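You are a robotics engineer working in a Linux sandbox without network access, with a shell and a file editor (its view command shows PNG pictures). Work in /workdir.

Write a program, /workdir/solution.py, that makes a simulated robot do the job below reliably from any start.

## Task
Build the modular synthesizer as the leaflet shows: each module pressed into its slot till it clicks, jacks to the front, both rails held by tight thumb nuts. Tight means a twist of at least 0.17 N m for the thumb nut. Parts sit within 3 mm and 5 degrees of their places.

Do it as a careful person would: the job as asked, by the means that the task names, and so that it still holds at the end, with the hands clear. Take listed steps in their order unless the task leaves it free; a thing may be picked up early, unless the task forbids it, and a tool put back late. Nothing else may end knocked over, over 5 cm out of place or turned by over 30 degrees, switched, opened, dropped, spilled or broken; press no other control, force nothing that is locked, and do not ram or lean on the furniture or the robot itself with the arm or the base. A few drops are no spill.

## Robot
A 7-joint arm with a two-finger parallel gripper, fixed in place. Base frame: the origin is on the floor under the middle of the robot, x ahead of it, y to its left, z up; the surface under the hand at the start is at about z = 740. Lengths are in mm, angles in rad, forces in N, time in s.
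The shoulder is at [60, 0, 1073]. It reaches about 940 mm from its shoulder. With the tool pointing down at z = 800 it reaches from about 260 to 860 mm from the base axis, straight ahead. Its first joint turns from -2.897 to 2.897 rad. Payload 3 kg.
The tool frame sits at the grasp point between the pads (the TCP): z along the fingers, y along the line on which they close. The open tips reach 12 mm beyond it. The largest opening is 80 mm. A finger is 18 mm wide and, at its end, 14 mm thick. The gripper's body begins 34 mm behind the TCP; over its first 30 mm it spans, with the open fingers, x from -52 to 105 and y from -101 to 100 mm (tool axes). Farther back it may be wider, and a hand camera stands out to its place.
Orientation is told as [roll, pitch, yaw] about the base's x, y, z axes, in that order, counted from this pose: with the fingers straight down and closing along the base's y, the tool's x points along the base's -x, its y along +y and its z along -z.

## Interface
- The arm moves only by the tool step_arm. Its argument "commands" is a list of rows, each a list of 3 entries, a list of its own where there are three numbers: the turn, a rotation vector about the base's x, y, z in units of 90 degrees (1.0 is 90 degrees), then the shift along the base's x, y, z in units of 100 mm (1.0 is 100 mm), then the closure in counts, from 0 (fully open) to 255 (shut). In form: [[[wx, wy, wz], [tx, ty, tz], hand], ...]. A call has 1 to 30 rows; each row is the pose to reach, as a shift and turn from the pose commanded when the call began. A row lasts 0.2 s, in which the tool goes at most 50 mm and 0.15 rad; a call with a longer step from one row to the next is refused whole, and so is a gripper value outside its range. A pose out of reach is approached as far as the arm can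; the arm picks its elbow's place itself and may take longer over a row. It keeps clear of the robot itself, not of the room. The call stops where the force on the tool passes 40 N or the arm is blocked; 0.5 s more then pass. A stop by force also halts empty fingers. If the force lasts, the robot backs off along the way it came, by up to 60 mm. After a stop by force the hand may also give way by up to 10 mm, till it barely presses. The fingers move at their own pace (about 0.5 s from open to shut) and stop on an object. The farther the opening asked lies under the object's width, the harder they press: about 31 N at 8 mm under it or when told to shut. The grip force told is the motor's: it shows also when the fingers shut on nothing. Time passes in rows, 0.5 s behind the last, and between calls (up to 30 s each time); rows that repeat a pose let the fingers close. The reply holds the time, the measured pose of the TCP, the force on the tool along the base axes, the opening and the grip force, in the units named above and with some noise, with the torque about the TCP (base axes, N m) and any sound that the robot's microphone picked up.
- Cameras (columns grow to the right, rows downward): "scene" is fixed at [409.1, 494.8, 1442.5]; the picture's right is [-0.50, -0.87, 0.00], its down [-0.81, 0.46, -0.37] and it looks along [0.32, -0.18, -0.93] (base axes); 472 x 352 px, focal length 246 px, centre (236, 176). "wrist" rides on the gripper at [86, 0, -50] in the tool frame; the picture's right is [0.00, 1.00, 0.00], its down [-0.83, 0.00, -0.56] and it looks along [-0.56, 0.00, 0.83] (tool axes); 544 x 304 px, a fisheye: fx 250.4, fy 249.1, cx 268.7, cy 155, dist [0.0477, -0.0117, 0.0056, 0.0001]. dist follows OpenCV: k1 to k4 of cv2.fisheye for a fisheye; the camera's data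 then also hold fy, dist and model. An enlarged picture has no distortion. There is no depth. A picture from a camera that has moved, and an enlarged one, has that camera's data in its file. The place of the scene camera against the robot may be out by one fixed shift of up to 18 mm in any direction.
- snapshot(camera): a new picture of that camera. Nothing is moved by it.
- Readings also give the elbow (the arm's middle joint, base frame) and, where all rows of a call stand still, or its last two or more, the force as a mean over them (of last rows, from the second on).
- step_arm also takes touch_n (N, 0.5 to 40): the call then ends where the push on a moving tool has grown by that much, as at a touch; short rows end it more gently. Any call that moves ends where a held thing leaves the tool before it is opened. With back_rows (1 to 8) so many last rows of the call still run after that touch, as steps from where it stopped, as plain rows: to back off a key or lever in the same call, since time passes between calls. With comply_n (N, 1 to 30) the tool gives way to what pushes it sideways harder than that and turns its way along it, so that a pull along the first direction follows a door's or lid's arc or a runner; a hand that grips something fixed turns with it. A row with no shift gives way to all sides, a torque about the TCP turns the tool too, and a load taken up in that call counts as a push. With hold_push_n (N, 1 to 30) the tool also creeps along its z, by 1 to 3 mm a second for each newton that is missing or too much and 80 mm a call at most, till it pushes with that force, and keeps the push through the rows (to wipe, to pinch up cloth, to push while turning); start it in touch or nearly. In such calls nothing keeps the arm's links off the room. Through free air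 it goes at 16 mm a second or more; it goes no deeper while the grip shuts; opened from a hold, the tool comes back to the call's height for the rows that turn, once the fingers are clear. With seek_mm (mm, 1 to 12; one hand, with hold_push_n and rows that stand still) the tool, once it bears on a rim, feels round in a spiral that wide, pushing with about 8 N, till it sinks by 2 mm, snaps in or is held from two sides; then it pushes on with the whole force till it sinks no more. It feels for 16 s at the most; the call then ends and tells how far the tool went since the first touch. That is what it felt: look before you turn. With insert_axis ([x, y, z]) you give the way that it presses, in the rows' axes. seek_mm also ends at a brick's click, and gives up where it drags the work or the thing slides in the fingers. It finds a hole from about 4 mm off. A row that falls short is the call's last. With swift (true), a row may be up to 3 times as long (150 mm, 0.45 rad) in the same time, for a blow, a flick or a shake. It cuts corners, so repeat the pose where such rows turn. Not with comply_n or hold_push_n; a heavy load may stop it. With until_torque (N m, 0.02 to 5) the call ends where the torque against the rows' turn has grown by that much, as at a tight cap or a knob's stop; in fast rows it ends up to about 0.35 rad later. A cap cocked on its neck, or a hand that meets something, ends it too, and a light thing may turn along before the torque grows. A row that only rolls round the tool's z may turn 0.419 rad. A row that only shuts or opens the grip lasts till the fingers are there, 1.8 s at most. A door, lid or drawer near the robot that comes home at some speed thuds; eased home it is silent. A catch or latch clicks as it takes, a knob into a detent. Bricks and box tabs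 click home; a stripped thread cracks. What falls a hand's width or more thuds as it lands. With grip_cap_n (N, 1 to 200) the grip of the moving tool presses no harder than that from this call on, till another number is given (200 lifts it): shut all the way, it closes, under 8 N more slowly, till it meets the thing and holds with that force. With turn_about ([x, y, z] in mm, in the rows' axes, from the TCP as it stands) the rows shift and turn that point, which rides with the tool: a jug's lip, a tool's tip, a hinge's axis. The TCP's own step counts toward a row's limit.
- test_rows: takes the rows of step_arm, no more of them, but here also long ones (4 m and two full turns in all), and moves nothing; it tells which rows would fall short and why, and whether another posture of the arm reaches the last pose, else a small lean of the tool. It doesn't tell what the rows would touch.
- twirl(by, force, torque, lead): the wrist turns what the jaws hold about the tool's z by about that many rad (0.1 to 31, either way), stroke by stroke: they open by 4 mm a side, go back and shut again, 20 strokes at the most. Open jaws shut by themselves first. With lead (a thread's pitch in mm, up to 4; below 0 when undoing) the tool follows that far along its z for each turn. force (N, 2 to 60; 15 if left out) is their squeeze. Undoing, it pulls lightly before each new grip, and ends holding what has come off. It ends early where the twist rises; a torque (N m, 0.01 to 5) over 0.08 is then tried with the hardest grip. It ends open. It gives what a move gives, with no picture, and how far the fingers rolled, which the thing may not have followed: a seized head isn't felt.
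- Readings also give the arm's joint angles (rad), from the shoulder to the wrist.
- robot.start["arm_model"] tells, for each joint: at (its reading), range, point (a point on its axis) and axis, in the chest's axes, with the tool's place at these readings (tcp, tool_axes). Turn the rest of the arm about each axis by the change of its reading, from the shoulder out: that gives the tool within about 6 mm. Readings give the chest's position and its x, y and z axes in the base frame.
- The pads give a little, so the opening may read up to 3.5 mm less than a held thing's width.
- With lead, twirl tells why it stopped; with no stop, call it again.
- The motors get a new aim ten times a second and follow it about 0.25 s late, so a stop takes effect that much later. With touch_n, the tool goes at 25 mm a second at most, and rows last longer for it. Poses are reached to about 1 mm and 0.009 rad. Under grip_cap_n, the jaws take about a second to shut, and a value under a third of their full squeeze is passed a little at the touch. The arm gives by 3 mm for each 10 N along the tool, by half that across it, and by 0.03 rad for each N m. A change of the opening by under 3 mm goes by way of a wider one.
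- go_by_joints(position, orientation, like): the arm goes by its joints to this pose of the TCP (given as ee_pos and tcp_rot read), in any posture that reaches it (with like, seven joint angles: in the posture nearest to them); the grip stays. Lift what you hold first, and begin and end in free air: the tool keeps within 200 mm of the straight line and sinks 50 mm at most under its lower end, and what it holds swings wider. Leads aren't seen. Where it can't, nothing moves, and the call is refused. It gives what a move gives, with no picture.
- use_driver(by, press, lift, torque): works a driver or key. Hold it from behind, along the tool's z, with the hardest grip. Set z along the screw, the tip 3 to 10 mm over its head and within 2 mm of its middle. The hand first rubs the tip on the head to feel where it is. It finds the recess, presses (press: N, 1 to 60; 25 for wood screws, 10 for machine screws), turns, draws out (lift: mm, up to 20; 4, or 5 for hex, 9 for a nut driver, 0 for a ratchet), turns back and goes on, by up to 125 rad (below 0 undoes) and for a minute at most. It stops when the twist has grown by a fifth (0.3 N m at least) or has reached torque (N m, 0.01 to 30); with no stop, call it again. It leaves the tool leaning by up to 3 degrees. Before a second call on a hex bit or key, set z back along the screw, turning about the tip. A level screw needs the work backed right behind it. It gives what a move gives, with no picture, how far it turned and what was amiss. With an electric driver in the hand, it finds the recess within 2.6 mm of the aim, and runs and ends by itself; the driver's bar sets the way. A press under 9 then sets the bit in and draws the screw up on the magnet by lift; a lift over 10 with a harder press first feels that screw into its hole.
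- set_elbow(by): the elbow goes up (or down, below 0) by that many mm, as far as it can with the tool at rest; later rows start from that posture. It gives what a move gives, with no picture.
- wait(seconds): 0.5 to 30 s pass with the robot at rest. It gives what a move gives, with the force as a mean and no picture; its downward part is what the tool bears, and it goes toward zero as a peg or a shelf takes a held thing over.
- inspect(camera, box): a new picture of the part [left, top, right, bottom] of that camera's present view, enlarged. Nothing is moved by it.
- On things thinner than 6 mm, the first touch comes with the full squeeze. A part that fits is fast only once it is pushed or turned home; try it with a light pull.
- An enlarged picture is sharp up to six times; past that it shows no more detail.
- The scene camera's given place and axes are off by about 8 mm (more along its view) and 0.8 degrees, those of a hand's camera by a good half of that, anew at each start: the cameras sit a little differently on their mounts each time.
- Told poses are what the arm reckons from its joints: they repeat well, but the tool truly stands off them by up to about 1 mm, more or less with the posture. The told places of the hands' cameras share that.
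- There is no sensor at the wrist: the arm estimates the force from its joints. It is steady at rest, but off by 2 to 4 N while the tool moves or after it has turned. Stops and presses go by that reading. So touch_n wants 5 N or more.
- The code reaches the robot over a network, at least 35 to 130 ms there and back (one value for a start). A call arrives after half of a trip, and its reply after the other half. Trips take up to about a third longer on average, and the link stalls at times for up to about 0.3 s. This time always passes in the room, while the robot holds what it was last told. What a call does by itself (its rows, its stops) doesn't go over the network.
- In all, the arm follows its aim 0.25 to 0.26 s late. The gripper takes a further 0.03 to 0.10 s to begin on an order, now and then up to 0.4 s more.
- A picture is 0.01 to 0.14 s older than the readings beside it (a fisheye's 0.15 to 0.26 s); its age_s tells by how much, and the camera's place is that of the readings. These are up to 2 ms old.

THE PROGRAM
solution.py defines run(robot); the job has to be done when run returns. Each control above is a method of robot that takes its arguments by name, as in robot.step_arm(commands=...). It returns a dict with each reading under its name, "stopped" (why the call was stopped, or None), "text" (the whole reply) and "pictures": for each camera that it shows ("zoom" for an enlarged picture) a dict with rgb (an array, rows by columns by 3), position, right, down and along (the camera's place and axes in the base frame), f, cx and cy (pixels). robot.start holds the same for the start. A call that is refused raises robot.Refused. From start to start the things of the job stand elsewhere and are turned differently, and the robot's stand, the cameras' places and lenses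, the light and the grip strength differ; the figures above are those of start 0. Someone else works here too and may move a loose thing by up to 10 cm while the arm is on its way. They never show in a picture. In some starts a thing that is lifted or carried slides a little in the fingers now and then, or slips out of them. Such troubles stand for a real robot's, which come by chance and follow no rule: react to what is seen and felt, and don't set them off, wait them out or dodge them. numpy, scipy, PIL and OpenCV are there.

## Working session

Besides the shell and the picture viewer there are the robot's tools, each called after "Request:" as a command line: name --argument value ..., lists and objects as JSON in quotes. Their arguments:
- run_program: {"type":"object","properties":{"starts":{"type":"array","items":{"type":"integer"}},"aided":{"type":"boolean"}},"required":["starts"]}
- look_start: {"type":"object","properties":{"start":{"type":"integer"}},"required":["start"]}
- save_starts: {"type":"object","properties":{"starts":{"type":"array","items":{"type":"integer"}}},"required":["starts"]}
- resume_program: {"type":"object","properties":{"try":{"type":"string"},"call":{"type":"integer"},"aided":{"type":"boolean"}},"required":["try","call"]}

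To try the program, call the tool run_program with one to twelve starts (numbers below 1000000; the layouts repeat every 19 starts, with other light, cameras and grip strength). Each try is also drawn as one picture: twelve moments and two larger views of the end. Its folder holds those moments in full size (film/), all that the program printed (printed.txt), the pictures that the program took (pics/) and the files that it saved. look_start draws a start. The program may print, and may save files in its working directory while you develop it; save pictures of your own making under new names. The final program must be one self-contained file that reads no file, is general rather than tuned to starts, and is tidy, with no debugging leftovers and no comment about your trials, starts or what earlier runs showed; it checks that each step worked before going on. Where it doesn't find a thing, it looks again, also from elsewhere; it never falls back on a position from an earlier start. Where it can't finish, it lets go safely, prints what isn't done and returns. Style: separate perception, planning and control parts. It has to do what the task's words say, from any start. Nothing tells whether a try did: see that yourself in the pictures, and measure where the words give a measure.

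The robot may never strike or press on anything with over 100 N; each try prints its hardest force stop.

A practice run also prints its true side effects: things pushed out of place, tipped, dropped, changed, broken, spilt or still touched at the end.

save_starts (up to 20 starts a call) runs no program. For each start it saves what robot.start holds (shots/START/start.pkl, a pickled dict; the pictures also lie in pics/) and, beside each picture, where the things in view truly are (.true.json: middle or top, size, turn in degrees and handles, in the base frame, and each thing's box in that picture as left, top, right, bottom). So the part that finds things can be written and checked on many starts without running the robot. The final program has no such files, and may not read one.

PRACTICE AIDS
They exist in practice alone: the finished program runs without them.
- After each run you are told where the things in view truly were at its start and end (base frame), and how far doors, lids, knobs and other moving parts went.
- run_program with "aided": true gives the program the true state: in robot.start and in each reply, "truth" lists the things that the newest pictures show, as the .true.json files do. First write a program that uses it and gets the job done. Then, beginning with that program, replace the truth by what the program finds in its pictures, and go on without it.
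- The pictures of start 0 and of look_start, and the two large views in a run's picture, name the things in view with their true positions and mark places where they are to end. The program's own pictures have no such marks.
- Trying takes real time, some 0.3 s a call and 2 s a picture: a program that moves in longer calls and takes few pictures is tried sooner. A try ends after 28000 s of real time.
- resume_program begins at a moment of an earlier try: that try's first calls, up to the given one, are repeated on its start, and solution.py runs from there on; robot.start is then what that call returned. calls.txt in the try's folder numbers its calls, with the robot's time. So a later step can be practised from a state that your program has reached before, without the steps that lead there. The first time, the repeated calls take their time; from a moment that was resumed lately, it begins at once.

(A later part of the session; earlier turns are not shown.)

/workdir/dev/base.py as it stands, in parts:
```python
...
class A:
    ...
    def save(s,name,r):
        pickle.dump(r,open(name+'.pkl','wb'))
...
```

```bash
cd /workdir && ls runs/047_start130/pics/*.png | sed -n 10,24p && python3 -c "
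import glob
from PIL import Image, ImageDraw
fs=sorted(glob.glob('runs/047_start130/pics/*_zoom.png'))[9:17]
W=400
im=Image.new('RGB',(W*4,W*2))
for i,f in enumerate(fs):
    t=Image.open(f).convert('RGB').resize((W,W)); ImageDraw.Draw(t).text((5,5),f.split('/')[-1],fill=(255,255,0)); im.paste(t,(W*(i%4),W*(i//4)))
im.save('/tmp/m130.png')"
```

```text
runs/047_start130/pics/027_zoom.png
runs/047_start130/pics/031_zoom.png
runs/047_start130/pics/038_zoom.png
runs/047_start130/pics/058_zoom.png
runs/047_start130/pics/062_zoom.png
runs/047_start130/pics/066_zoom.png
runs/047_start130/pics/076_zoom.png
runs/047_start130/pics/079_zoom.png
runs/047_start130/pics/083_zoom.png
runs/047_start130/pics/086_zoom.png
runs/047_start130/pics/091_zoom.png
runs/047_start130/pics/097_zoom.png
runs/047_start130/pics/117_zoom.png
runs/047_start130/pics/120_zoom.png
runs/047_start130/pics/124_zoom.png
```

View /tmp/m130.png

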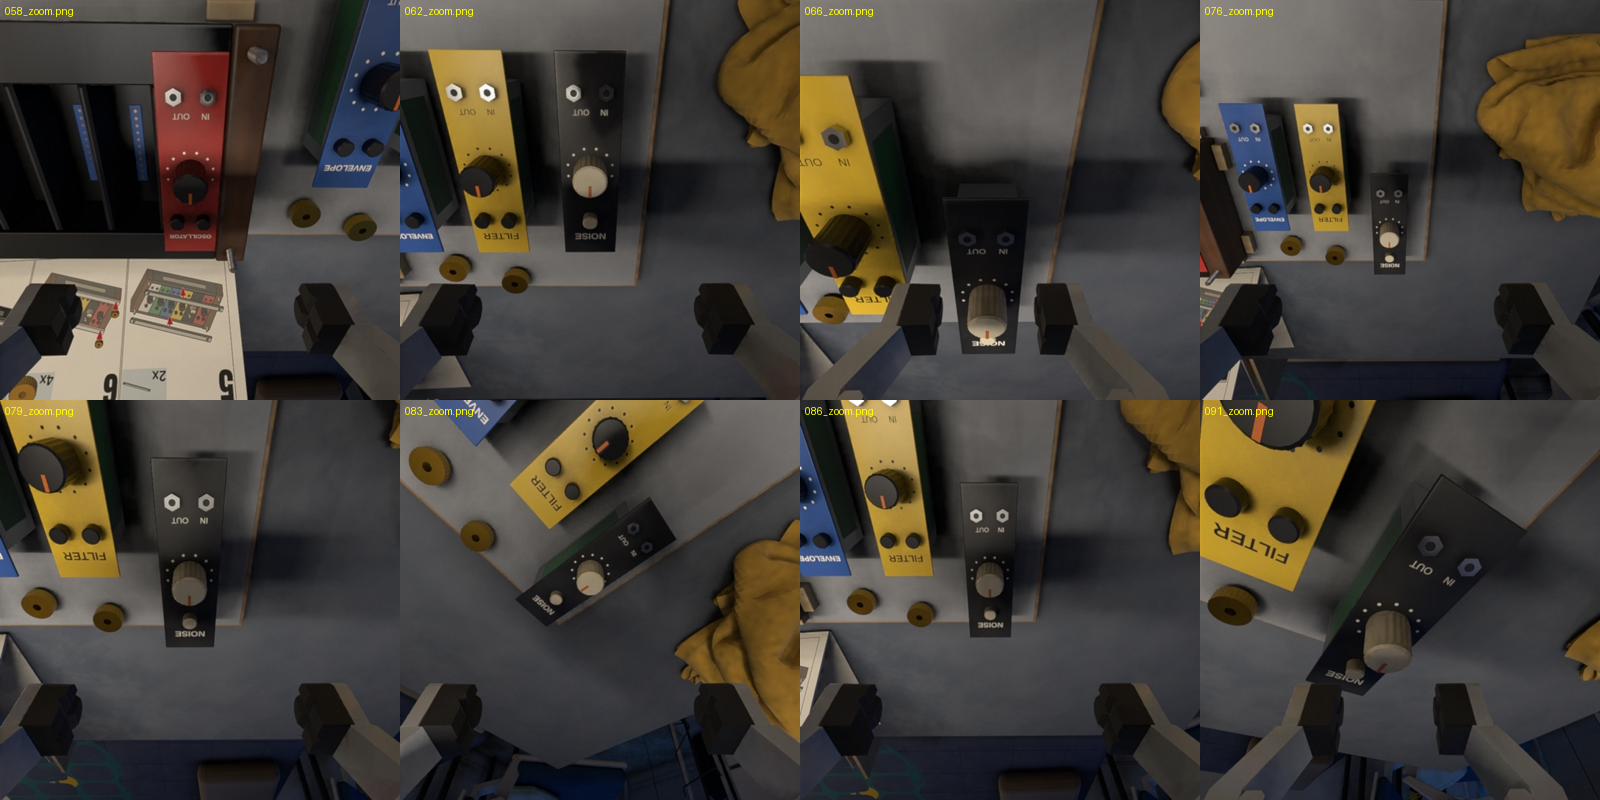

